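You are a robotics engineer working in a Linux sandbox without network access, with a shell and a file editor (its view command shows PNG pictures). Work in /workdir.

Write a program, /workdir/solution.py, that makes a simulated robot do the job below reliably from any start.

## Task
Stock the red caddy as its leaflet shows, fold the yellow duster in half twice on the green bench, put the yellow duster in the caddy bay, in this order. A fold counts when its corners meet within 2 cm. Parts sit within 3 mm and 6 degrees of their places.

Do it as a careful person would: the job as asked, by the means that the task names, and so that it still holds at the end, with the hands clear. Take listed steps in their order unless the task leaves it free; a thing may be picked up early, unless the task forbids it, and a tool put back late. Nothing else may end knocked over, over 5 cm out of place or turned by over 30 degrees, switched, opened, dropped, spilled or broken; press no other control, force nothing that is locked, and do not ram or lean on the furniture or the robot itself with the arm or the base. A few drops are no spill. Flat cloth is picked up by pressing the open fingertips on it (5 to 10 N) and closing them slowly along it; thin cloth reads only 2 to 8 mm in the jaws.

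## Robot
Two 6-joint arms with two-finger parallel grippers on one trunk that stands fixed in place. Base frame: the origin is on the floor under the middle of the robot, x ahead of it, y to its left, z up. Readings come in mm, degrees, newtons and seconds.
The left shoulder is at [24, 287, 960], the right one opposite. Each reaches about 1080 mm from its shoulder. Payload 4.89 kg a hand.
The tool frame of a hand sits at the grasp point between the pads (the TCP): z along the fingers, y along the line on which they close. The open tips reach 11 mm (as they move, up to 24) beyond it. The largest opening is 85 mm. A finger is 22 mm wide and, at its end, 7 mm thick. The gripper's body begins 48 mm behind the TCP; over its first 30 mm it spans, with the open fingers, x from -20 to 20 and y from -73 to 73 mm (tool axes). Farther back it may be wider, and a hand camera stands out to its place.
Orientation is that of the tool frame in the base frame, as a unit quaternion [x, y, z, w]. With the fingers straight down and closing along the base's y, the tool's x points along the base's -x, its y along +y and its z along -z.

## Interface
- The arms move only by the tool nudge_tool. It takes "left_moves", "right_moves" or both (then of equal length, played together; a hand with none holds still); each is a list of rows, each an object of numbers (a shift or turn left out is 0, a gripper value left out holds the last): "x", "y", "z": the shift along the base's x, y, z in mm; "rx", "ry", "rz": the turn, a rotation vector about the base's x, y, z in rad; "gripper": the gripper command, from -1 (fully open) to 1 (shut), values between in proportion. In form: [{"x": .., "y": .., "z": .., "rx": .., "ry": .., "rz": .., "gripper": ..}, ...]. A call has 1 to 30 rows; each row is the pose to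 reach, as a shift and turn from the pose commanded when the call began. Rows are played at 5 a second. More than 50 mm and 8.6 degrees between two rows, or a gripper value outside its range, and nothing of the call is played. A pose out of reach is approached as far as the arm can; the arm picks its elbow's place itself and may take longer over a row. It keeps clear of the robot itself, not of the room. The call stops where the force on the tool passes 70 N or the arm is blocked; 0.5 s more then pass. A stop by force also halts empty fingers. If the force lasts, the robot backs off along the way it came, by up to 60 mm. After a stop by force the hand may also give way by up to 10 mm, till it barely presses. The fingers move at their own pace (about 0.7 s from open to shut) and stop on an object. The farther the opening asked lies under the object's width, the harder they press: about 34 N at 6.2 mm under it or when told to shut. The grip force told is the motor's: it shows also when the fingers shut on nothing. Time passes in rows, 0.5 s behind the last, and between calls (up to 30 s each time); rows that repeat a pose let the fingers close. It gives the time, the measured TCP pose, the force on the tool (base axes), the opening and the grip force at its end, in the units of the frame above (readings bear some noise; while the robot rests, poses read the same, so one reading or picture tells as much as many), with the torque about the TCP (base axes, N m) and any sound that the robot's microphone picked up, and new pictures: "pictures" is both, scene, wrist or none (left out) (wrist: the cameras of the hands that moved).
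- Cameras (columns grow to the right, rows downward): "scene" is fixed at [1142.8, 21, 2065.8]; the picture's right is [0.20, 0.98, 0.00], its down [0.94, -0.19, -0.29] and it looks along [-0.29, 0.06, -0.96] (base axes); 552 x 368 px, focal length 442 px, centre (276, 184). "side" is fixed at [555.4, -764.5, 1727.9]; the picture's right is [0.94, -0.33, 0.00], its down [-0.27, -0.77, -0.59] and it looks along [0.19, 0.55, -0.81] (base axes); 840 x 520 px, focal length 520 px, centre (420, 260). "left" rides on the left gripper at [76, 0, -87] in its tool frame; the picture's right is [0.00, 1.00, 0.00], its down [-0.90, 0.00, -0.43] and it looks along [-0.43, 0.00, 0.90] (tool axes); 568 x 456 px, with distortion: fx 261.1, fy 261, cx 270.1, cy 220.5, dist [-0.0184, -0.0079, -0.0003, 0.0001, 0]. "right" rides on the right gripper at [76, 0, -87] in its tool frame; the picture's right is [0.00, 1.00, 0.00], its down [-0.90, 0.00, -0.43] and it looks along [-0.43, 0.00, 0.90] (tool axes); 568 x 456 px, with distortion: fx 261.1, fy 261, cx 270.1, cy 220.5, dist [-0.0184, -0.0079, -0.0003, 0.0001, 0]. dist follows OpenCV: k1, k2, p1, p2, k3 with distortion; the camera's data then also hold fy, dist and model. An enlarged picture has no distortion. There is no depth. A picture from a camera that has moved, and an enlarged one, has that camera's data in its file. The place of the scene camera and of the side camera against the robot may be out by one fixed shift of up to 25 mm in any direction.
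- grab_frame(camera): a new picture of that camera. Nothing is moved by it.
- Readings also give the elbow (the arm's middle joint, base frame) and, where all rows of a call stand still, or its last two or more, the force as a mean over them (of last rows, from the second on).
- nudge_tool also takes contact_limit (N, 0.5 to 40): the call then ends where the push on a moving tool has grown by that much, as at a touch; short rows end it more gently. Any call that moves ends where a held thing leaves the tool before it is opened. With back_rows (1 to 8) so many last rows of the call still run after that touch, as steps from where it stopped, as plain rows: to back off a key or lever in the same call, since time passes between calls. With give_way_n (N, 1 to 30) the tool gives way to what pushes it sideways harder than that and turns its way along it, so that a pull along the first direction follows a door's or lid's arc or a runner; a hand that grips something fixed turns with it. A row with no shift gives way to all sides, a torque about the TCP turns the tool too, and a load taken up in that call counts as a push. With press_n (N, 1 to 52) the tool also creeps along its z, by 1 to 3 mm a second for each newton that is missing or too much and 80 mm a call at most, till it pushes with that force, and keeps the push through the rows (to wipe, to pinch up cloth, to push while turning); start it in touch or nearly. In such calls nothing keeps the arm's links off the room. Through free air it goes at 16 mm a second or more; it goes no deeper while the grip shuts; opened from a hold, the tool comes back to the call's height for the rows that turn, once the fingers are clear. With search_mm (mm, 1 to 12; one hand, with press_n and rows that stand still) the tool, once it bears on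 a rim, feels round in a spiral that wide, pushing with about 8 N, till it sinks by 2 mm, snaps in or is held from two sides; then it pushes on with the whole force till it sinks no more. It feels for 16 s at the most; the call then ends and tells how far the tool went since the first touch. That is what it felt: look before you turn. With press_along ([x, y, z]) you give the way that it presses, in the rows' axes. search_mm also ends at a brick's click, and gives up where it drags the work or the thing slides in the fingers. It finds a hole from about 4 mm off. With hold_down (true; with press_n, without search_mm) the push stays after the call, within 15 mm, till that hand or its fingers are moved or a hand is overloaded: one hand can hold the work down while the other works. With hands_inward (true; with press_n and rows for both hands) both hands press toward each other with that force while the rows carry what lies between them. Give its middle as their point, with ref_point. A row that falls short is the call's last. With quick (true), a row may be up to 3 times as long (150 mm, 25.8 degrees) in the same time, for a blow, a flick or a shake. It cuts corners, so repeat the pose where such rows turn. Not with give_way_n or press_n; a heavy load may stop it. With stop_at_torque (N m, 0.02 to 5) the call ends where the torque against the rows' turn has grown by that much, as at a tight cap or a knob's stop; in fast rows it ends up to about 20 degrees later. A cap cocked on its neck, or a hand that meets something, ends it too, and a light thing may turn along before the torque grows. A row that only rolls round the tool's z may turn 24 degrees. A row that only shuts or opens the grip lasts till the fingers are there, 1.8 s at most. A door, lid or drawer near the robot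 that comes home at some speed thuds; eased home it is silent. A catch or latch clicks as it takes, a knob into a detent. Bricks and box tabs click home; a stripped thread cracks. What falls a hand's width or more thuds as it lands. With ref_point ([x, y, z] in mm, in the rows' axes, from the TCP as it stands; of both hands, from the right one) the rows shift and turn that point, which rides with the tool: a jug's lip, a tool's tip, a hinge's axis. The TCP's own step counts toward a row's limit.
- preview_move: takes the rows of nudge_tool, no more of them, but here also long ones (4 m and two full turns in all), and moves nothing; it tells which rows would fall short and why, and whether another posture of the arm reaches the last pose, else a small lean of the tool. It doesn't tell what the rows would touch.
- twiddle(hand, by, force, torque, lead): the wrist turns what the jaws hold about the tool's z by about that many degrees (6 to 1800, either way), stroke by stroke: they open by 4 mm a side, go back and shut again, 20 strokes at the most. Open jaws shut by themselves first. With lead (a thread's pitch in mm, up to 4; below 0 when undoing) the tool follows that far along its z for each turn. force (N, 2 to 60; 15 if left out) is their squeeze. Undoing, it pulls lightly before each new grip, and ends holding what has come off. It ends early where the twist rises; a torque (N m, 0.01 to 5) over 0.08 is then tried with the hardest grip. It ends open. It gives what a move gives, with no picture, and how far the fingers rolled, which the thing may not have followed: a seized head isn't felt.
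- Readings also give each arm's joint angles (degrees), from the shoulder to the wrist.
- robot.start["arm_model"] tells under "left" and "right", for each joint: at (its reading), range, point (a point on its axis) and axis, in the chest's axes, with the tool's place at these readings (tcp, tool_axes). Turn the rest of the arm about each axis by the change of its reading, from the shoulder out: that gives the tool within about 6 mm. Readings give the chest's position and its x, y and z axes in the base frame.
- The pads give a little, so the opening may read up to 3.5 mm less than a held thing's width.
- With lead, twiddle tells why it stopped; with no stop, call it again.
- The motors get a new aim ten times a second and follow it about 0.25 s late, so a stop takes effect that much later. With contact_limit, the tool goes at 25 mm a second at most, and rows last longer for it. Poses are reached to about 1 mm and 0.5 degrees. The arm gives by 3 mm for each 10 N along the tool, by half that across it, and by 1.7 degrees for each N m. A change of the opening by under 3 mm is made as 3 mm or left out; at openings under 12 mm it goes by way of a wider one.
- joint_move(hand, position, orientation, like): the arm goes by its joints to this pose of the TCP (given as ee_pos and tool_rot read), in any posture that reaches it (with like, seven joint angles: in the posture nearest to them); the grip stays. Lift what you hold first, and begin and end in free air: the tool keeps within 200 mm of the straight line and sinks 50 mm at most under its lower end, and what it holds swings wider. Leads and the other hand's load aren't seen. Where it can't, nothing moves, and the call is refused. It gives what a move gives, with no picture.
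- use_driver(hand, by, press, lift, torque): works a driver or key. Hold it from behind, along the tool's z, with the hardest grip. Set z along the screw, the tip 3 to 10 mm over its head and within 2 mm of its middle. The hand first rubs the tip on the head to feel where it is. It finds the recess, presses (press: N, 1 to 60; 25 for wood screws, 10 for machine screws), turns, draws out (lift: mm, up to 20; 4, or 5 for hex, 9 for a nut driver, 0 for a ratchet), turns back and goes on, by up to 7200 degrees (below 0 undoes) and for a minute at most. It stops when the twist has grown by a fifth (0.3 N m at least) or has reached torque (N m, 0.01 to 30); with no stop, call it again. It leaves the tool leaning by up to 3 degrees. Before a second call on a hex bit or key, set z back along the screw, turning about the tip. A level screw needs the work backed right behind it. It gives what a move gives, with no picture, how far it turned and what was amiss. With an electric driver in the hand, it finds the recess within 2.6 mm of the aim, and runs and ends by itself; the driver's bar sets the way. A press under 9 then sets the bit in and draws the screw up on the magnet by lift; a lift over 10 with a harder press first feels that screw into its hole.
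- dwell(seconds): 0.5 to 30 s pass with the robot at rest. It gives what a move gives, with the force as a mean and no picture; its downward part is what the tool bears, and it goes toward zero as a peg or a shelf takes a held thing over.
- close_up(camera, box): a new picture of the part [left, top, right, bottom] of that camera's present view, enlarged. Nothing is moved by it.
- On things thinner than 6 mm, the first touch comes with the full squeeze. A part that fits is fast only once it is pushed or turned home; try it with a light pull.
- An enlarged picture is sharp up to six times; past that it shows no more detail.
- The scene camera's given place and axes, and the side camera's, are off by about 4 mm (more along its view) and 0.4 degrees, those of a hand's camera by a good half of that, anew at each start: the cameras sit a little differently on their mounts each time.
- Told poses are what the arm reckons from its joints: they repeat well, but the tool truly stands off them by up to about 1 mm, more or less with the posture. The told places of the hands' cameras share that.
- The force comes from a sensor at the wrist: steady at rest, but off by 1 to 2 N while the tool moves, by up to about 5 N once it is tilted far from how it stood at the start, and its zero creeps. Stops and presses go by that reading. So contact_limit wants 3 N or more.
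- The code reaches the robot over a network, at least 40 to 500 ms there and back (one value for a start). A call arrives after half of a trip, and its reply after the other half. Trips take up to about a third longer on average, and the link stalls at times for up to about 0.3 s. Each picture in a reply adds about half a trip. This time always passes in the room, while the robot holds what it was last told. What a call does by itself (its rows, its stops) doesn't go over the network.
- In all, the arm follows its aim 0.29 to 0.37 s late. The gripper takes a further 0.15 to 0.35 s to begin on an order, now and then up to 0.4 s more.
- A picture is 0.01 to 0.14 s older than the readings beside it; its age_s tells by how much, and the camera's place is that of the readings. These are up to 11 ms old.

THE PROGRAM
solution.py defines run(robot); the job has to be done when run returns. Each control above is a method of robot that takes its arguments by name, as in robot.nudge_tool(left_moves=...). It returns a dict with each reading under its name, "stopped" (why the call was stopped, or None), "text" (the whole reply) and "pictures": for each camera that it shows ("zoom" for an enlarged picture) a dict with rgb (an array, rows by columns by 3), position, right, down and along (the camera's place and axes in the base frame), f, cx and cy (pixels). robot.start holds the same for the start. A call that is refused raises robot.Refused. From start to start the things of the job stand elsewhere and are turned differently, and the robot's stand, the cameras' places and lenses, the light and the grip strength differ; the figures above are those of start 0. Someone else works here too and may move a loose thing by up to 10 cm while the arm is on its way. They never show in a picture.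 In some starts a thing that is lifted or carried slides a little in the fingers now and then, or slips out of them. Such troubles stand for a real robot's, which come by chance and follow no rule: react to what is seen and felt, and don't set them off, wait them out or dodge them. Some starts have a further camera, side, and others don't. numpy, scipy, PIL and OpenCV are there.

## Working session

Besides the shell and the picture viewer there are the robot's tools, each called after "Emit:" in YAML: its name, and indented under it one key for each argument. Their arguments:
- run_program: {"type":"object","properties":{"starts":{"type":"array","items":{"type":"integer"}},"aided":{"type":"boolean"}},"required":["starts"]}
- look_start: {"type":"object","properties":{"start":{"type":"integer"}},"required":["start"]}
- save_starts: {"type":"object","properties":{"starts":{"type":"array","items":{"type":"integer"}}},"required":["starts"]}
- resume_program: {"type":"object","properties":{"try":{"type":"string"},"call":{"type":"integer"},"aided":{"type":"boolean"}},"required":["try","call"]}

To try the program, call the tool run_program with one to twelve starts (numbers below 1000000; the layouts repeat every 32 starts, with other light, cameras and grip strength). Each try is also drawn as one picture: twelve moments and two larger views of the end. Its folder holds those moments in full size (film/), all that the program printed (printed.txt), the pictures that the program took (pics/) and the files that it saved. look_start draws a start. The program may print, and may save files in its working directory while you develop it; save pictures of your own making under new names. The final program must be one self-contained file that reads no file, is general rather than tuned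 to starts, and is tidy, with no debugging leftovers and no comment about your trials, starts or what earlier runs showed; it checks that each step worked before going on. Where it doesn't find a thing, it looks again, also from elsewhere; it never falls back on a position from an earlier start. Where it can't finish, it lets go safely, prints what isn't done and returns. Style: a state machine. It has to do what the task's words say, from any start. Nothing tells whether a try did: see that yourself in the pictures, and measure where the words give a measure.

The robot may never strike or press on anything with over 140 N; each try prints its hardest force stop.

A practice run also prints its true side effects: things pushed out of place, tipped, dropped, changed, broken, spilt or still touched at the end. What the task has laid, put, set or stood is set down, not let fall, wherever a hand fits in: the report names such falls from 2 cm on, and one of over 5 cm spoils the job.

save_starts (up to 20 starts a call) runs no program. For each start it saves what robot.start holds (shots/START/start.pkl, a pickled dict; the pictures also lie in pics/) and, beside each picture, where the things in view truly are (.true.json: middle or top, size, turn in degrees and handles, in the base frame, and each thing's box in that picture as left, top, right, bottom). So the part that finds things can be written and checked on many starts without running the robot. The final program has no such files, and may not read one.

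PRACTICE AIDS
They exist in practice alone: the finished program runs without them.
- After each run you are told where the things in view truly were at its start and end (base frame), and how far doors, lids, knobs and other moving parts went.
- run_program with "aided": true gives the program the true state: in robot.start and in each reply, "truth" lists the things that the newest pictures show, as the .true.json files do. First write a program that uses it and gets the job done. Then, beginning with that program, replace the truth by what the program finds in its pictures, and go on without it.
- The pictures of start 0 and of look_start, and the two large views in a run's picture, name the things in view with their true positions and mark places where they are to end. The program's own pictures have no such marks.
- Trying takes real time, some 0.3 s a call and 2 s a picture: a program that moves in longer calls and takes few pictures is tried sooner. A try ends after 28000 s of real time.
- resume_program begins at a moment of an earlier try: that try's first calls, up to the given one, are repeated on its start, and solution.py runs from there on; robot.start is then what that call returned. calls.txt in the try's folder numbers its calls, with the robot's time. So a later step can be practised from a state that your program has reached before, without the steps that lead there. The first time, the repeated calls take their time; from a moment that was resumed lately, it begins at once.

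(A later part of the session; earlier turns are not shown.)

```bash
cd /workdir && grep -n -B6 -A14 '!!' runs/084_start168/notes.txt | cut -c1-200; echo; grep -n -B5 -A10 '!! Setback the' runs/084_start185/notes.txt | cut -c1-200
```

```text
29- 250   8s 28 GRASP graph err [ 0.5 -0.9  0. ] tilt 0 axis [0.0, 0.0, 1.0] w 28.4 off [-299.9   47.5   -3.7] F [0.4, 0.2, 2.1]
30- 256  11s 28 CARRY graph err [ 0.5 -0.9  0. ] tilt 0 axis [0.0, 0.0, 1.0] w 30.0 off [-0.3  0.  54.9] F [-0.2, -1.8, 0.2]
31-    low ['contact_limit'] [-0.2 -0.3 45.8] [0.5, -1.5, 0.9] 30.0
32-    low ['press_n', 'press_along'] [-0.2 -0.9 45.6] [0.1, -1.7, 6.3] 30.0
33-    stop 278.1 ['press_n', 'press_along', 'search_mm'] None
34-    low ['press_n', 'press_along', 'search_mm'] [ 2.8  3.  46.1] [-2.2, -1.1, 6.7] 29.7
35:  !! Setback the graphite puffer did not go down to its place
36- 278  34s 28 LOWER graph err [ 0.5 -0.9  0. ] tilt 0 axis [0.0, 0.0, 1.0] w 29.7 off [ 2.8  3.  46.1] F [-2.2, -1.1, 6.7]
37-    stop 289.4 ['contact_limit'] row 16 (right hand): the force on the tool changed by as much as was asked; the
38- 293  18s 28 LET_GO graph err [ 0.5 -0.9  0. ] tilt 0 axis [0.0, 0.0, 1.0] w 41.2 off [-110.9   57.8   93.6] F [0.0, -1.4, 0.0]
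39-    label graphite puffer 0.4
40- 317  25s 31 SEARCH_NEARBY graph err [-0.1  0.1 -0.2] tilt 0 axis [0.0, 0.0, 1.0]
41- 328  10s 32 HOVER graph err [-0.7 -0.6 -0.2] tilt 0 axis [0.0, 0.0, 1.0] right (30, 58, 6.0, 20.0) score 13.1
42- 339   8s 33 GRASP graph err [-0.7 -0.6 -0.2] tilt 0 axis [0.0, 0.0, 1.0] w 28.4 off [-123.2   77.1   -0.1] F [-0.5, -1.8, -1.4]
43- 346   7s 33 CARRY graph err [-0.7 -0.6 -0.2] tilt 0 axis [0.0, 0.0, 1.0] w 28.4 off [ 0.4 -0.3 54.4] F [-0.1, -1.0, 0.5]
44- 350   5s 33 LOWER graph err [-0.7 -0.6 -0.2] tilt 0 axis [0.0, 0.0, 1.0] w 28.4 off [-0.3  0.4  0.1] F [-1.3, -1.0, 6.0]
45- 354   4s 34 RELEASE graph err [ 0.6  0.3 -0.2] tilt 0 axis [0.0, 0.0, 1.0]
46- 365   8s 35 INSPECT_RACK 
47- 378  11s 38 SEARCH_DUSTER 639,288 731,49 1011,132 908,406 hd 20.5 293 x 275 fill 1.02 || 636,289,1 729,47,1 1011,130,1 907,407,1 top 30 | 296 294 | 259 296 407 402
48-    corner [637.9 290.1] guess [638.7 287.6] err [1.9 1.1] 636,289,1 729,47,1 1011,130,1 907,407,1 top 30 | 296 294 | 259 296 407 402 [42.2, 41.6]
49-    corner [730.7  47.1] guess [731.2  48.8] err [1.7 0.1] 636,289,1 729,47,1 1011,130,1 907,407,1 top 30 | 296 294 | 259 296 407 402 [42.2, 41.6]

5-  84  11s 11 CARRY oil d err [-0.3  0.1  0. ] tilt 0 axis [0.0, 0.0, 1.0] w 33.1 off [-0.3  0.2 54.9] F [-0.3, -0.7, 1.2]
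6-    low ['contact_limit'] [-0.1 -0.2 20.3] [0.0, -0.6, 2.8] 33.1
7-    low ['press_n', 'press_along'] [-0.2 -0.2 20.3] [-0.7, -0.6, 6.6] 33.1
8-    stop 106.4 ['press_n', 'press_along', 'search_mm'] None
9-    low ['press_n', 'press_along', 'search_mm'] [-0.3  0.5 20. ] [-0.3, 1.7, 8.4] 33.1
10:  !! Setback the oil dropper did not go down to its place
11- 106  23s 11 LOWER oil d err [-0.3  0.1  0. ] tilt 0 axis [0.0, 0.0, 1.0] w 33.1 off [-0.3  0.5 20. ] F [-0.3, 1.7, 8.4]
12-    stop 116.0 ['contact_limit'] row 11 (right hand): the force on the tool changed by as much as was asked; the
13- 120  11s 11 LET_GO oil d err [-0.3  0.1  0. ] tilt 0 axis [0.0, 0.0, 1.0] w 46.4 off [-108.   -52.8  103.8] F [-0.5, -0.5, 1.3]
14-    label oil dropper 1.0
15- 143  24s 14 SEARCH_NEARBY oil d err [-1.4  0.7 -0.2] tilt 0 axis [0.0, 0.0, 1.0]
16- 162  15s 15 HOVER oil d err [-1.2  0.8 -0.2] tilt 0 axis [0.0, 0.0, 1.0] right (30, 48, 6.0, 20.0) score 14.0
17- 173   7s 16 GRASP oil d err [-1.2  0.8 -0.2] tilt 0 axis [0.0, 0.0, 1.0] w 33.7 off [-107.2  -52.4    0.3] F [-0.4, -0.4, 1.4]
18- 177   4s 16 CARRY oil d err [-1.2  0.8 -0.2] tilt 0 axis [0.0, 0.0, 1.0] w 33.7 off [-0.2  0.2 54.9] F [-0.6, -0.7, 0.9]
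19- 181   5s 16 LOWER oil d err [-1.2  0.8 -0.2] tilt 0 axis [0.0, 0.0, 1.0] w 33.7 off [ 0.7 -0.   0.5] F [-0.5, -0.6, 2.2]
20- 184   5s 17 RELEASE oil d err [-0.2  1.1 -0.2] tilt 0 axis [0.0, 0.0, 1.0]
--
36- 298  15s 27 CARRY greas err [-0.9  0.4  0.5] tilt 0 axis [0.0, 0.0, 1.0] w 46.8 off [-0.8 -0.3 55. ] F [-0.2, -0.3, 0.0]
37-    low ['contact_limit'] [-0.1  0.3 24.2] [0.6, -0.5, 2.2] 46.8
38-    low ['press_n', 'press_along'] [-0.1  0.1 24.1] [-0.1, -0.4, 4.9] 46.8
39-    stop 320.9 ['press_n', 'press_along', 'search_mm'] None
40-    low ['press_n', 'press_along', 'search_mm'] [-0.7 -0.6 24.4] [0.2, 0.1, 8.4] 46.8
41:  !! Setback the grease pot did not go down to its place
42- 321  32s 27 LOWER greas err [-0.9  0.4  0.5] tilt 0 axis [0.0, 0.0, 1.0] w 46.8 off [-0.7 -0.6 24.4] F [0.2, 0.1, 8.4]
43-    stop 330.2 ['contact_limit'] row 11 (right hand): the force on the tool changed by as much as was asked; the
44- 334  16s 27 LET_GO greas err [-0.9  0.4  0.5] tilt 0 axis [0.0, 0.0, 1.0] w 59.9 off [-108.8  -28.   106.2] F [0.5, -0.9, 0.9]
45-    label grease pot 0.24
46- 356  25s 30 SEARCH_NEARBY greas err [-0.2  0.6  0.3] tilt 0 axis [0.0, 0.0, 1.0]
47- 368   9s 31 HOVER greas err [-0.6  0.8  0.3] tilt 0 axis [0.0, 0.0, 1.0] right (30, 46, 6.0, 20.0) score 13.3
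48- 377   6s 32 GRASP greas err [-0.6  0.8  0.3] tilt 0 axis [0.0, 0.0, 1.0] w 47.2 off [-108.4  -23.9    0.8] F [-0.1, -1.0, 4.4]
49- 384   6s 32 CARRY greas err [-0.6  0.8  0.3] tilt 0 axis [0.0, 0.0, 1.0] w 47.2 off [ 0.6  0.5 55.2] F [0.2, -0.3, 0.3]
50- 388   3s 32 LOWER greas err [-0.6  0.8  0.3] tilt 0 axis [0.0, 0.0, 1.0] w 47.2 off [-0.3 -0.2  0.9] F [0.1, -0.2, 1.3]
51- 390   4s 33 RELEASE greas err [-0.1  1.1  0.3] tilt 0 axis [0.0, 0.0, 1.0]
```

```bash
cd /workdir && ./mk && python3 -c "import solution" && awk 'length>120' solution.py | wc -l; grep -n -i -E '_note|truth|open\(|print\(|debug|start ?[0-9]|trial|json|pickle' solution.py; python3 -m pyflakes solution.py 2>/dev/null; wc -l solution.py; md5sum solution.py; cp solution.py final_candidate2.py
```

```text
0
1902:            print(f"{state.name}: {setback}")
1907:        print(f"The hands could not be drawn back: {setback}")
1909:    print("Not done: " + "; ".join(undone) + "." if undone else "The job is done.")
1909 solution.py
137655a6b0bbecef25a4c8650231b1a7  solution.py
```

Emit:
run_program:
  starts: [3000,3001,3002,3003,3004,3005,3006,3007,3008,3009,3010,3011]

```text
start 3000: the program ran to its end; ended at 574 s after 236 calls; force stops 0; side effects: none; picture: runs/085_start3000/film.png
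truly, at the start (base frame, mm): oil dropper middle [668.0, -235.0, 791.0], turned -11.0 degrees; thread locker middle [662.0, -332.0, 775.0], turned 86.0 degrees; grease pot middle [658.0, -26.0, 767.0], turned 49.0 degrees; sealant stick middle [726.0, -342.0, 777.0], turned 13.0 degrees; leak tester middle [731.0, 51.0, 787.0], turned -91.0 degrees; graphite puffer middle [619.0, 217.0, 778.0], turned -159.0 degrees; yellow duster middle [848.0, 255.0, 742.0], its own corners [[690.0, 376.0, 741.0], [710.0, 118.0, 741.0], [1005.0, 118.0, 741.0], [984.0, 413.0, 741.0]], 94% lying open; green bench top [946.0, 160.0, 740.0], turned -90.0 degrees; caddy bay top [823.0, -140.0, 744.0], turned -90.0 degrees; red caddy middle [856.0, -140.0, 753.0], turned -90.0 degrees
truly, at the end (base frame, mm): oil dropper middle [965.0, -17.0, 795.0], turned -163.0 degrees; thread locker middle [965.0, -61.0, 779.0], turned -10.0 degrees; grease pot middle [965.0, -112.0, 771.0], turned -94.0 degrees; sealant stick middle [965.0, -164.0, 781.0], turned -75.0 degrees; leak tester middle [965.0, -214.0, 791.0], turned -76.0 degrees; graphite puffer middle [964.0, -266.0, 782.0], turned -143.0 degrees; yellow duster middle [811.0, -143.0, 748.0], its own corners [[739.0, -73.0, 747.0], [742.0, -69.0, 751.0], [743.0, -72.0, 753.0], [740.0, -75.0, 745.0]], 26% lying open; green bench top [946.0, 160.0, 740.0], turned -90.0 degrees; caddy bay top [823.0, -140.0, 744.0], turned -90.0 degrees
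The job is done.

start 3001: the program ran to its end; ended at 650 s after 260 calls; force stops 0; side effects: none; picture: runs/085_start3001/film.png
truly, at the start (base frame, mm): oil dropper middle [630.0, -527.0, 791.0], turned 49.0 degrees; thread locker middle [764.0, -83.0, 775.0], turned -167.0 degrees; grease pot middle [654.0, -307.0, 767.0], turned -75.0 degrees; sealant stick middle [669.0, -372.0, 777.0], turned -87.0 degrees; leak tester middle [648.0, -125.0, 787.0], turned 58.0 degrees; graphite puffer middle [763.0, -510.0, 778.0], turned 136.0 degrees; yellow duster middle [817.0, 187.0, 742.0], its own corners [[650.0, 296.0, 741.0], [690.0, 40.0, 741.0], [984.0, 62.0, 741.0], [940.0, 355.0, 741.0]], 94% lying open; green bench top [946.0, 10.0, 740.0], turned -90.0 degrees; caddy bay top [824.0, -290.0, 744.0], turned -90.0 degrees
truly, at the end (base frame, mm): oil dropper middle [964.0, -167.0, 795.0], turned -79.0 degrees; thread locker middle [964.0, -210.0, 779.0], turned -118.0 degrees; grease pot middle [965.0, -260.0, 771.0], turned 144.0 degrees; sealant stick middle [964.0, -312.0, 781.0], turned 41.0 degrees; leak tester middle [965.0, -362.0, 791.0], turned -82.0 degrees; graphite puffer middle [965.0, -415.0, 782.0], turned 110.0 degrees; yellow duster middle [812.0, -244.0, 748.0], its own corners [[741.0, -174.0, 747.0], [742.0, -172.0, 751.0], [740.0, -178.0, 753.0], [741.0, -177.0, 745.0]], 27% lying open; green bench top [946.0, 10.0, 740.0], turned -90.0 degrees; caddy bay top [823.0, -290.0, 744.0], turned -90.0 degrees
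CARRY: stopped in row 14 (right hand): the held thing left the tool; the commanded pose is now the measured one
LOWER: the graphite puffer did not go down to its place
The job is done.

start 3002: the program ran to its end; ended at 532 s after 205 calls; force stops 0; side effects: none; picture: runs/085_start3002/film.png
truly, at the start (base frame, mm): oil dropper middle [701.0, -403.0, 791.0], turned 31.0 degrees; thread locker middle [804.0, -500.0, 775.0], turned 57.0 degrees; grease pot middle [708.0, -336.0, 767.0], turned 89.0 degrees; sealant stick middle [775.0, -66.0, 777.0], turned -83.0 degrees; leak tester middle [681.0, -123.0, 787.0], turned 40.0 degrees; graphite puffer middle [863.0, -53.0, 778.0], turned 72.0 degrees; yellow duster middle [849.0, 144.0, 742.0], its own corners [[671.0, 232.0, 741.0], [741.0, -17.0, 741.0], [1029.0, 40.0, 741.0], [952.0, 325.0, 741.0]], 94% lying open; green bench top [996.0, 10.0, 740.0], turned -90.0 degrees; caddy bay top [873.0, -290.0, 744.0], turned -90.0 degrees; red caddy middle [906.0, -290.0, 753.0], turned -90.0 degrees
truly, at the end (base frame, mm): oil dropper middle [1015.0, -167.0, 795.0], turned -65.0 degrees; thread locker middle [1015.0, -211.0, 779.0], turned -31.0 degrees; grease pot middle [1015.0, -260.0, 771.0], turned -31.0 degrees; sealant stick middle [1014.0, -313.0, 781.0], turned -51.0 degrees; leak tester middle [1015.0, -362.0, 791.0], turned -96.0 degrees; graphite puffer middle [1015.0, -415.0, 782.0], turned 96.0 degrees; yellow duster middle [864.0, -247.0, 748.0], its own corners [[792.0, -177.0, 746.0], [797.0, -173.0, 750.0], [795.0, -178.0, 752.0], [791.0, -179.0, 745.0]], 27% lying open; green bench top [996.0, 10.0, 740.0], turned -90.0 degrees; caddy bay top [873.0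, -290.0, 744.0], turned -90.0 degrees
The job is done.

start 3003: the program ran to its end; ended at 504 s after 214 calls; force stops 0; side effects: none; picture: runs/085_start3003/film.png
truly, at the start (base frame, mm): oil dropper middle [796.0, -290.0, 791.0], turned 132.0 degrees; thread locker middle [704.0, -111.0, 775.0], turned -34.0 degrees; grease pot middle [715.0, 23.0, 767.0], turned -84.0 degrees; sealant stick middle [681.0, -178.0, 777.0], turned 81.0 degrees; leak tester middle [852.0, 136.0, 787.0], turned -69.0 degrees; graphite puffer middle [755.0, 95.0, 778.0], turned 126.0 degrees; yellow duster middle [848.0, 339.0, 742.0], its own corners [[669.0, 426.0, 741.0], [741.0, 177.0, 741.0], [1029.0, 236.0, 741.0], [949.0, 521.0, 741.0]], 94% lying open; green bench top [996.0, 210.0, 740.0], turned -90.0 degrees; caddy bay top [873.0, -90.0, 744.0], turned -90.0 degrees
truly, at the end (base frame, mm): oil dropper middle [1014.0, 34.0, 795.0], turned 143.0 degrees; thread locker middle [1014.0, -11.0, 779.0], turned -177.0 degrees; grease pot middle [1014.0, -60.0, 771.0], turned -76.0 degrees; sealant stick middle [1014.0, -113.0, 781.0], turned -47.0 degrees; leak tester middle [1014.0, -163.0, 791.0], turned -53.0 degrees; graphite puffer middle [1014.0, -215.0, 782.0], turned 142.0 degrees; yellow duster middle [861.0, -90.0, 748.0], its own corners [[785.0, -25.0, 746.0], [790.0, -19.0, 749.0], [790.0, -20.0, 751.0], [788.0, -24.0, 745.0]], 27% lying open; green bench top [996.0, 210.0, 740.0], turned -90.0 degrees; caddy bay top [873.0, -90.0, 744.0], turned -90.0 degrees
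The job is done.

start 3004: the program ran to its end; ended at 514 s after 211 calls; force stops 0; side effects: none; picture: runs/085_start3004/film.png
truly, at the start (base frame, mm): oil dropper middle [655.0, -237.0, 791.0], turned -102.0 degrees; thread locker middle [732.0, 19.0, 775.0], turned -135.0 degrees; grease pot middle [700.0, -402.0, 767.0], turned -53.0 degrees; sealant stick middle [621.0, -85.0, 777.0], turned 128.0 degrees; leak tester middle [803.0, 10.0, 787.0], turned -120.0 degrees; graphite puffer middle [679.0, -111.0, 778.0], turned -11.0 degrees; yellow duster middle [796.0, 262.0, 742.0], its own corners [[647.0, 393.0, 741.0], [649.0, 135.0, 741.0], [943.0, 114.0, 741.0], [942.0, 410.0, 741.0]], 93% lying open; green bench top [946.0, 110.0, 740.0], turned -90.0 degrees; caddy bay top [823.0, -190.0, 744.0], turned -90.0 degrees; red caddy middle [856.0, -190.0, 753.0], turned -90.0 degrees
truly, at the end (base frame, mm): oil dropper middle [965.0, -67.0, 795.0], turned 66.0 degrees; thread locker middle [965.0, -111.0, 779.0], turned -103.0 degrees; grease pot middle [966.0, -161.0, 771.0], turned -173.0 degrees; sealant stick middle [965.0, -213.0, 781.0], turned 25.0 degrees; leak tester middle [965.0, -261.0, 791.0], turned -103.0 degrees; graphite puffer middle [965.0, -316.0, 782.0], turned -133.0 degrees; yellow duster middle [813.0, -192.0, 747.0], its own corners [[741.0, -122.0, 747.0], [744.0, -121.0, 751.0], [743.0, -124.0, 753.0], [743.0, -122.0, 745.0]], 27% lying open; green bench top [946.0, 110.0, 740.0], turned -90.0 degrees; caddy bay top [823.0, -190.0, 744.0], turned -90.0 degrees
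The job is done.

start 3005: the program ran to its end; ended at 501 s after 217 calls; force stops 0; side effects: none; picture: runs/085_start3005/film.png
truly, at the start (base frame, mm): oil dropper middle [769.0, -383.0, 791.0], turned 23.0 degrees; thread locker middle [670.0, -32.0, 775.0], turned -161.0 degrees; grease pot middle [717.0, -191.0, 767.0], turned -85.0 degrees; sealant stick middle [689.0, -341.0, 777.0], turned 48.0 degrees; leak tester middle [766.0, 28.0, 787.0], turned -100.0 degrees; graphite puffer middle [689.0, -92.0, 778.0], turned 52.0 degrees; yellow duster middle [886.0, 244.0, 742.0], its own corners [[776.0, 410.0, 741.0], [712.0, 159.0, 741.0], [990.0, 64.0, 741.0], [1065.0, 350.0, 741.0]], 94% lying open; green bench top [996.0, 110.0, 740.0], turned -90.0 degrees; caddy bay top [873.0, -190.0, 744.0], turned -90.0 degrees
truly, at the end (base frame, mm): oil dropper middle [1014.0, -66.0, 795.0], turned -113.0 degrees; thread locker middle [1014.0, -111.0, 779.0], turned 46.0 degrees; grease pot middle [1015.0, -159.0, 771.0], turned 139.0 degrees; sealant stick middle [1015.0, -212.0, 781.0], turned -56.0 degrees; leak tester middle [1014.0, -263.0, 791.0], turned -84.0 degrees; graphite puffer middle [1014.0, -314.0, 782.0], turned -76.0 degrees; yellow duster middle [861.0, -193.0, 748.0], its own corners [[792.0, -125.0, 747.0], [792.0, -118.0, 751.0], [790.0, -123.0, 752.0], [791.0, -125.0, 745.0]], 27% lying open; green bench top [996.0, 110.0, 740.0], turned -90.0 degrees; caddy bay top [873.0, -190.0, 744.0], turned -90.0 degrees
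The job is done.

start 3006: the program ran to its end; ended at 608 s after 239 calls; force stops 0; side effects: none; picture: runs/085_start3006/film.png
truly, at the start (base frame, mm): oil dropper middle [845.0, -477.0, 791.0], turned -111.0 degrees; thread locker middle [728.0, -496.0, 775.0], turned 123.0 degrees; grease pot middle [696.0, -189.0, 767.0], turned -119.0 degrees; sealant stick middle [688.0, -268.0, 777.0], turned -73.0 degrees; leak tester middle [713.0, -104.0, 787.0], turned -49.0 degrees; graphite puffer middle [861.0, -37.0, 778.0], turned -90.0 degrees; yellow duster middle [884.0, 212.0, 742.0], its own corners [[761.0, 368.0, 741.0], [717.0, 113.0, 741.0], [1002.0, 40.0, 741.0], [1055.0, 331.0, 741.0]], 94% lying open; green bench top [996.0, 60.0, 740.0], turned -90.0 degrees; caddy bay top [873.0, -240.0, 744.0], turned -90.0 degrees; red caddy middle [906.0, -240.0, 753.0], turned -90.0 degrees
truly, at the end (base frame, mm): oil dropper middle [1015.0, -115.0, 795.0], turned -91.0 degrees; thread locker middle [1014.0, -161.0, 779.0], turned 81.0 degrees; grease pot middle [1014.0, -210.0, 771.0], turned -119.0 degrees; sealant stick middle [1015.0, -262.0, 781.0], turned 169.0 degrees; leak tester middle [1014.0, -311.0, 791.0], turned 176.0 degrees; graphite puffer middle [1015.0, -365.0, 782.0], turned -58.0 degrees; yellow duster middle [862.0, -196.0, 748.0], its own corners [[792.0, -128.0, 747.0], [791.0, -122.0, 751.0], [789.0, -128.0, 753.0], [791.0, -128.0, 745.0]], 27% lying open; green bench top [996.0, 60.0, 740.0], turned -90.0 degrees; caddy bay top [873.0, -240.0, 744.0], turned -90.0 degrees
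CARRY: stopped in row 28 (right hand): the held thing left the tool; the commanded pose is now the measured one
The job is done.

start 3007: the program ran to its end; ended at 514 s after 216 calls; force stops 0; side effects: none; picture: runs/085_start3007/film.png
truly, at the start (base frame, mm): oil dropper middle [702.0, -93.0, 791.0], turned 49.0 degrees; thread locker middle [717.0, 16.0, 775.0], turned -10.0 degrees; grease pot middle [692.0, -188.0, 767.0], turned -64.0 degrees; sealant stick middle [704.0, -420.0, 777.0], turned -9.0 degrees; leak tester middle [823.0, 13.0, 787.0], turned -40.0 degrees; graphite puffer middle [673.0, -30.0, 778.0], turned -131.0 degrees; yellow duster middle [812.0, 277.0, 742.0], its own corners [[653.0, 397.0, 741.0], [675.0, 139.0, 741.0], [970.0, 141.0, 741.0], [947.0, 436.0, 741.0]], 94% lying open; green bench top [996.0, 110.0, 740.0], turned -90.0 degrees; caddy bay top [873.0, -190.0, 744.0], turned -90.0 degrees; red caddy middle [906.0, -190.0, 753.0], turned -90.0 degrees
truly, at the end (base frame, mm): oil dropper middle [1016.0, -67.0, 795.0], turned -103.0 degrees; thread locker middle [1014.0, -111.0, 779.0], turned -97.0 degrees; grease pot middle [1015.0, -160.0, 771.0], turned 160.0 degrees; sealant stick middle [1014.0, -212.0, 781.0], turned -113.0 degrees; leak tester middle [1015.0, -262.0, 791.0], turned -24.0 degrees; graphite puffer middle [1014.0, -315.0, 782.0], turned 94.0 degrees; yellow duster middle [863.0, -177.0, 748.0], its own corners [[794.0, -107.0, 746.0], [795.0, -103.0, 751.0], [793.0, -105.0, 752.0], [793.0, -108.0, 745.0]], 27% lying open; green bench top [996.0, 110.0, 740.0], turned -90.0 degrees; caddy bay top [873.0, -190.0, 744.0], turned -90.0 degrees
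The job is done.

start 3008: the program ran to its end; ended at 555 s after 215 calls; force stops 0; side effects: none; picture: runs/085_start3008/film.png
truly, at the start (base frame, mm): oil dropper middle [701.0, -442.0, 791.0], turned 124.0 degrees; thread locker middle [804.0, -12.0, 775.0], turned -23.0 degrees; grease pot middle [663.0, -286.0, 767.0], turned -109.0 degrees; sealant stick middle [640.0, -454.0, 777.0], turned 31.0 degrees; leak tester middle [668.0, -77.0, 787.0], turned -7.0 degrees; graphite puffer middle [640.0, -187.0, 778.0], turned 154.0 degrees; yellow duster middle [830.0, 210.0, 742.0], its own corners [[649.0, 292.0, 741.0], [727.0, 45.0, 741.0], [1013.0, 111.0, 741.0], [927.0, 394.0, 741.0]], 94% lying open; green bench top [946.0, 60.0, 740.0], turned -90.0 degrees; caddy bay top [823.0, -240.0, 744.0], turned -90.0 degrees
truly, at the end (base frame, mm): oil dropper middle [964.0, -116.0, 795.0], turned -12.0 degrees; thread locker middle [965.0, -161.0, 779.0], turned 26.0 degrees; grease pot middle [965.0, -210.0, 771.0], turned 123.0 degrees; sealant stick middle [965.0, -261.0, 781.0], turned 167.0 degrees; leak tester middle [965.0, -313.0, 791.0], turned -143.0 degrees; graphite puffer middle [966.0, -365.0, 782.0], turned 49.0 degrees; yellow duster middle [812.0, -241.0, 748.0], its own corners [[740.0, -171.0, 747.0], [743.0, -169.0, 751.0], [741.0, -172.0, 753.0], [740.0, -171.0, 745.0]], 27% lying open; green bench top [946.0, 60.0, 740.0], turned -90.0 degrees; caddy bay top [823.0, -240.0, 744.0], turned -90.0 degrees
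The job is done.

start 3009: the program ran to its end; ended at 536 s after 215 calls; force stops 0; side effects: none; picture: runs/085_start3009/film.png
truly, at the start (base frame, mm): oil dropper middle [651.0, -362.0, 791.0], turned 179.0 degrees; thread locker middle [700.0, -503.0, 775.0], turned -95.0 degrees; grease pot middle [637.0, -296.0, 767.0], turned 36.0 degrees; sealant stick middle [646.0, -193.0, 777.0], turned -109.0 degrees; leak tester middle [667.0, -126.0, 787.0], turned -121.0 degrees; graphite puffer middle [781.0, -60.0, 778.0], turned 75.0 degrees; yellow duster middle [806.0, 171.0, 742.0], its own corners [[628.0, 260.0, 741.0], [697.0, 11.0, 741.0], [986.0, 66.0, 741.0], [909.0, 352.0, 741.0]], 94% lying open; green bench top [946.0, 10.0, 740.0], turned -90.0 degrees; caddy bay top [824.0, -290.0, 744.0], turned -90.0 degrees; red caddy middle [856.0, -290.0, 753.0], turned -90.0 degrees
truly, at the end (base frame, mm): oil dropper middle [966.0, -165.0, 795.0], turned 66.0 degrees; thread locker middle [965.0, -211.0, 779.0], turned -175.0 degrees; grease pot middle [965.0, -261.0, 771.0], turned -92.0 degrees; sealant stick middle [965.0, -313.0, 781.0], turned -53.0 degrees; leak tester middle [964.0, -363.0, 791.0], turned 102.0 degrees; graphite puffer middle [965.0, -415.0, 782.0], turned 115.0 degrees; yellow duster middle [811.0, -247.0, 748.0], its own corners [[740.0, -180.0, 747.0], [741.0, -175.0, 750.0], [741.0, -175.0, 752.0], [740.0, -180.0, 745.0]], 27% lying open; green bench top [946.0, 10.0, 740.0], turned -90.0 degrees; caddy bay top [824.0, -290.0, 744.0], turned -90.0 degrees
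The job is done.

start 3010: the program ran to its end; ended at 569 s after 222 calls; force stops 0; side effects: none; picture: runs/085_start3010/film.png
truly, at the start (base frame, mm): oil dropper middle [720.0, -308.0, 791.0], turned -61.0 degrees; thread locker middle [712.0, -116.0, 775.0], turned -91.0 degrees; grease pot middle [700.0, -196.0, 767.0], turned 133.0 degrees; sealant stick middle [733.0, -505.0, 777.0], turned 154.0 degrees; leak tester middle [870.0, -1.0, 787.0], turned -119.0 degrees; graphite puffer middle [718.0, -51.0, 778.0], turned 112.0 degrees; yellow duster middle [850.0, 214.0, 742.0], its own corners [[687.0, 328.0, 741.0], [719.0, 71.0, 741.0], [1013.0, 84.0, 741.0], [978.0, 378.0, 741.0]], 94% lying open; green bench top [996.0, 60.0, 740.0], turned -90.0 degrees; caddy bay top [873.0, -240.0, 744.0], turned -90.0 degrees; red caddy middle [906.0, -240.0, 753.0], turned -90.0 degrees
truly, at the end (base frame, mm): oil dropper middle [1015.0, -116.0, 795.0], turned 146.0 degrees; thread locker middle [1014.0, -161.0, 779.0], turned 172.0 degrees; grease pot middle [1015.0, -210.0, 771.0], turned -3.0 degrees; sealant stick middle [1015.0, -263.0, 781.0], turned 57.0 degrees; leak tester middle [1014.0, -313.0, 791.0], turned -95.0 degrees; graphite puffer middle [1015.0, -365.0, 782.0], turned -16.0 degrees; yellow duster middle [862.0, -195.0, 749.0], its own corners [[789.0, -129.0, 746.0], [794.0, -121.0, 749.0], [791.0, -125.0, 751.0], [791.0, -128.0, 745.0]], 26% lying open; green bench top [996.0, 60.0, 740.0], turned -90.0 degrees; caddy bay top [873.0, -240.0, 744.0], turned -90.0 degrees
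The job is done.

start 3011: the program ran to its end; ended at 740 s after 306 calls; force stops 0; side effects: none; picture: runs/085_start3011/film.png
truly, at the start (base frame, mm): oil dropper middle [745.0, -437.0, 791.0], turned 178.0 degrees; thread locker middle [623.0, -202.0, 775.0], turned 165.0 degrees; grease pot middle [823.0, -419.0, 767.0], turned 32.0 degrees; sealant stick middle [644.0, -258.0, 777.0], turned -150.0 degrees; leak tester middle [686.0, 4.0, 787.0], turned -146.0 degrees; graphite puffer middle [644.0, -84.0, 778.0], turned 92.0 degrees; yellow duster middle [808.0, 284.0, 742.0], its own corners [[701.0, 452.0, 741.0], [632.0, 202.0, 741.0], [908.0, 101.0, 741.0], [990.0, 386.0, 741.0]], 94% lying open; green bench top [946.0, 110.0, 740.0], turned -90.0 degrees; caddy bay top [823.0, -190.0, 744.0], turned -90.0 degrees
truly, at the end (base frame, mm): oil dropper middle [966.0, -66.0, 795.0], turned 51.0 degrees; thread locker middle [965.0, -110.0, 779.0], turned 21.0 degrees; grease pot middle [965.0, -160.0, 771.0], turned -80.0 degrees; sealant stick middle [965.0, -212.0, 781.0], turned 114.0 degrees; leak tester middle [965.0, -263.0, 791.0], turned 70.0 degrees; graphite puffer middle [965.0, -315.0, 782.0], turned -22.0 degrees; yellow duster middle [814.0, -193.0, 747.0], its own corners [[741.0, -121.0, 747.0], [747.0, -119.0, 750.0], [744.0, -126.0, 753.0], [741.0, -121.0, 745.0]], 27% lying open; green bench top [946.0, 110.0, 740.0], turned -90.0 degrees; caddy bay top [823.0, -190.0, 744.0], turned -90.0 degrees
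CARRY: stopped in row 13 (right hand): the held thing left the tool; the commanded pose is now the measured one
CARRY: stopped in row 6 (right hand): the held thing left the tool; the commanded pose is now the measured one
The job is done.
```

View /workdir/runs/085_start3011/film.png

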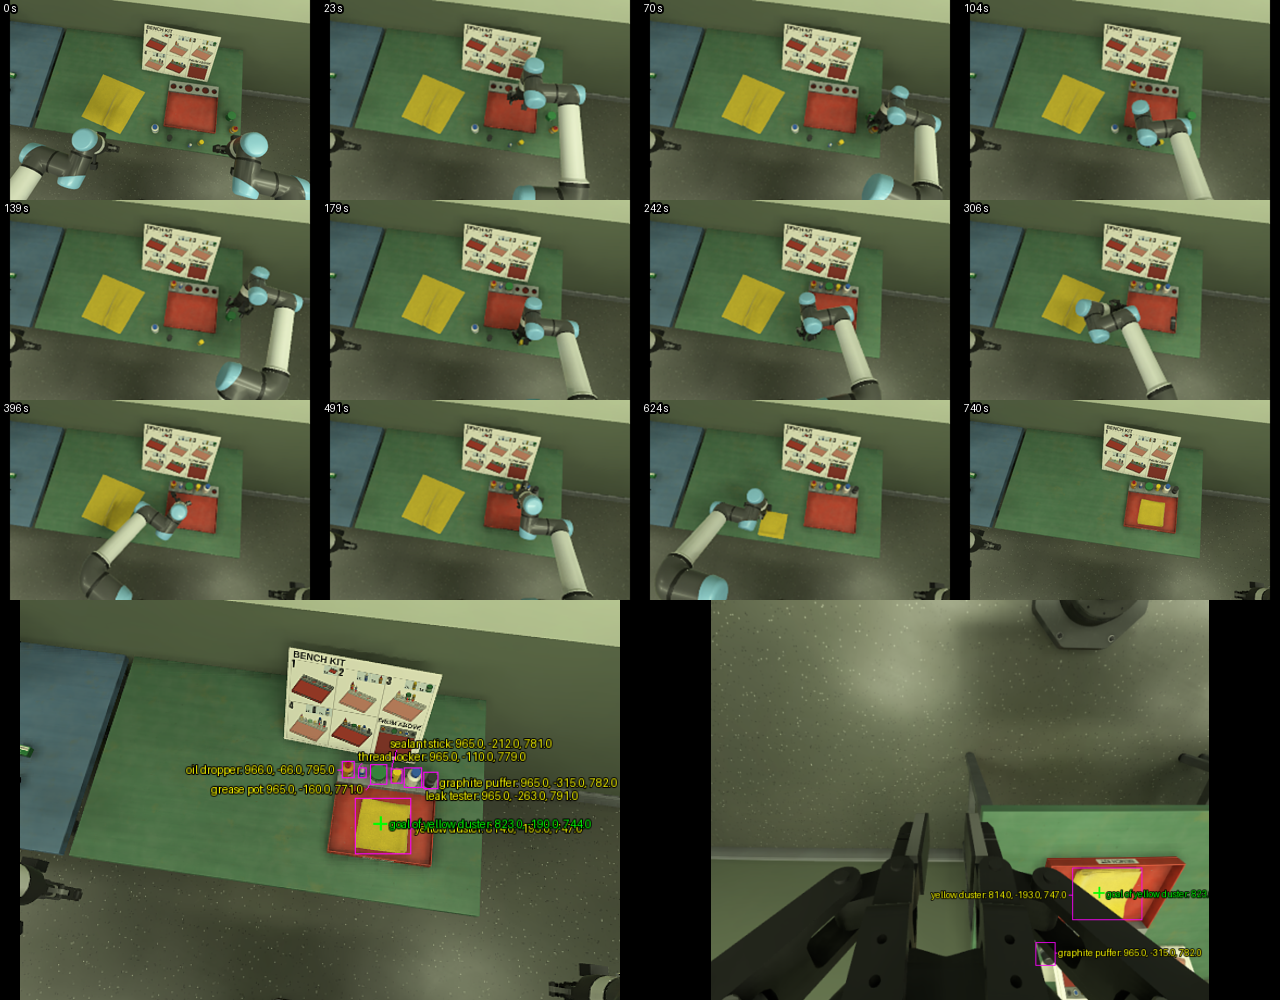

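```bash
cd /workdir && ls runs/085_start3011
```

```text
calls.txt
film
film.png
pics
printed.txt
solution.py
```

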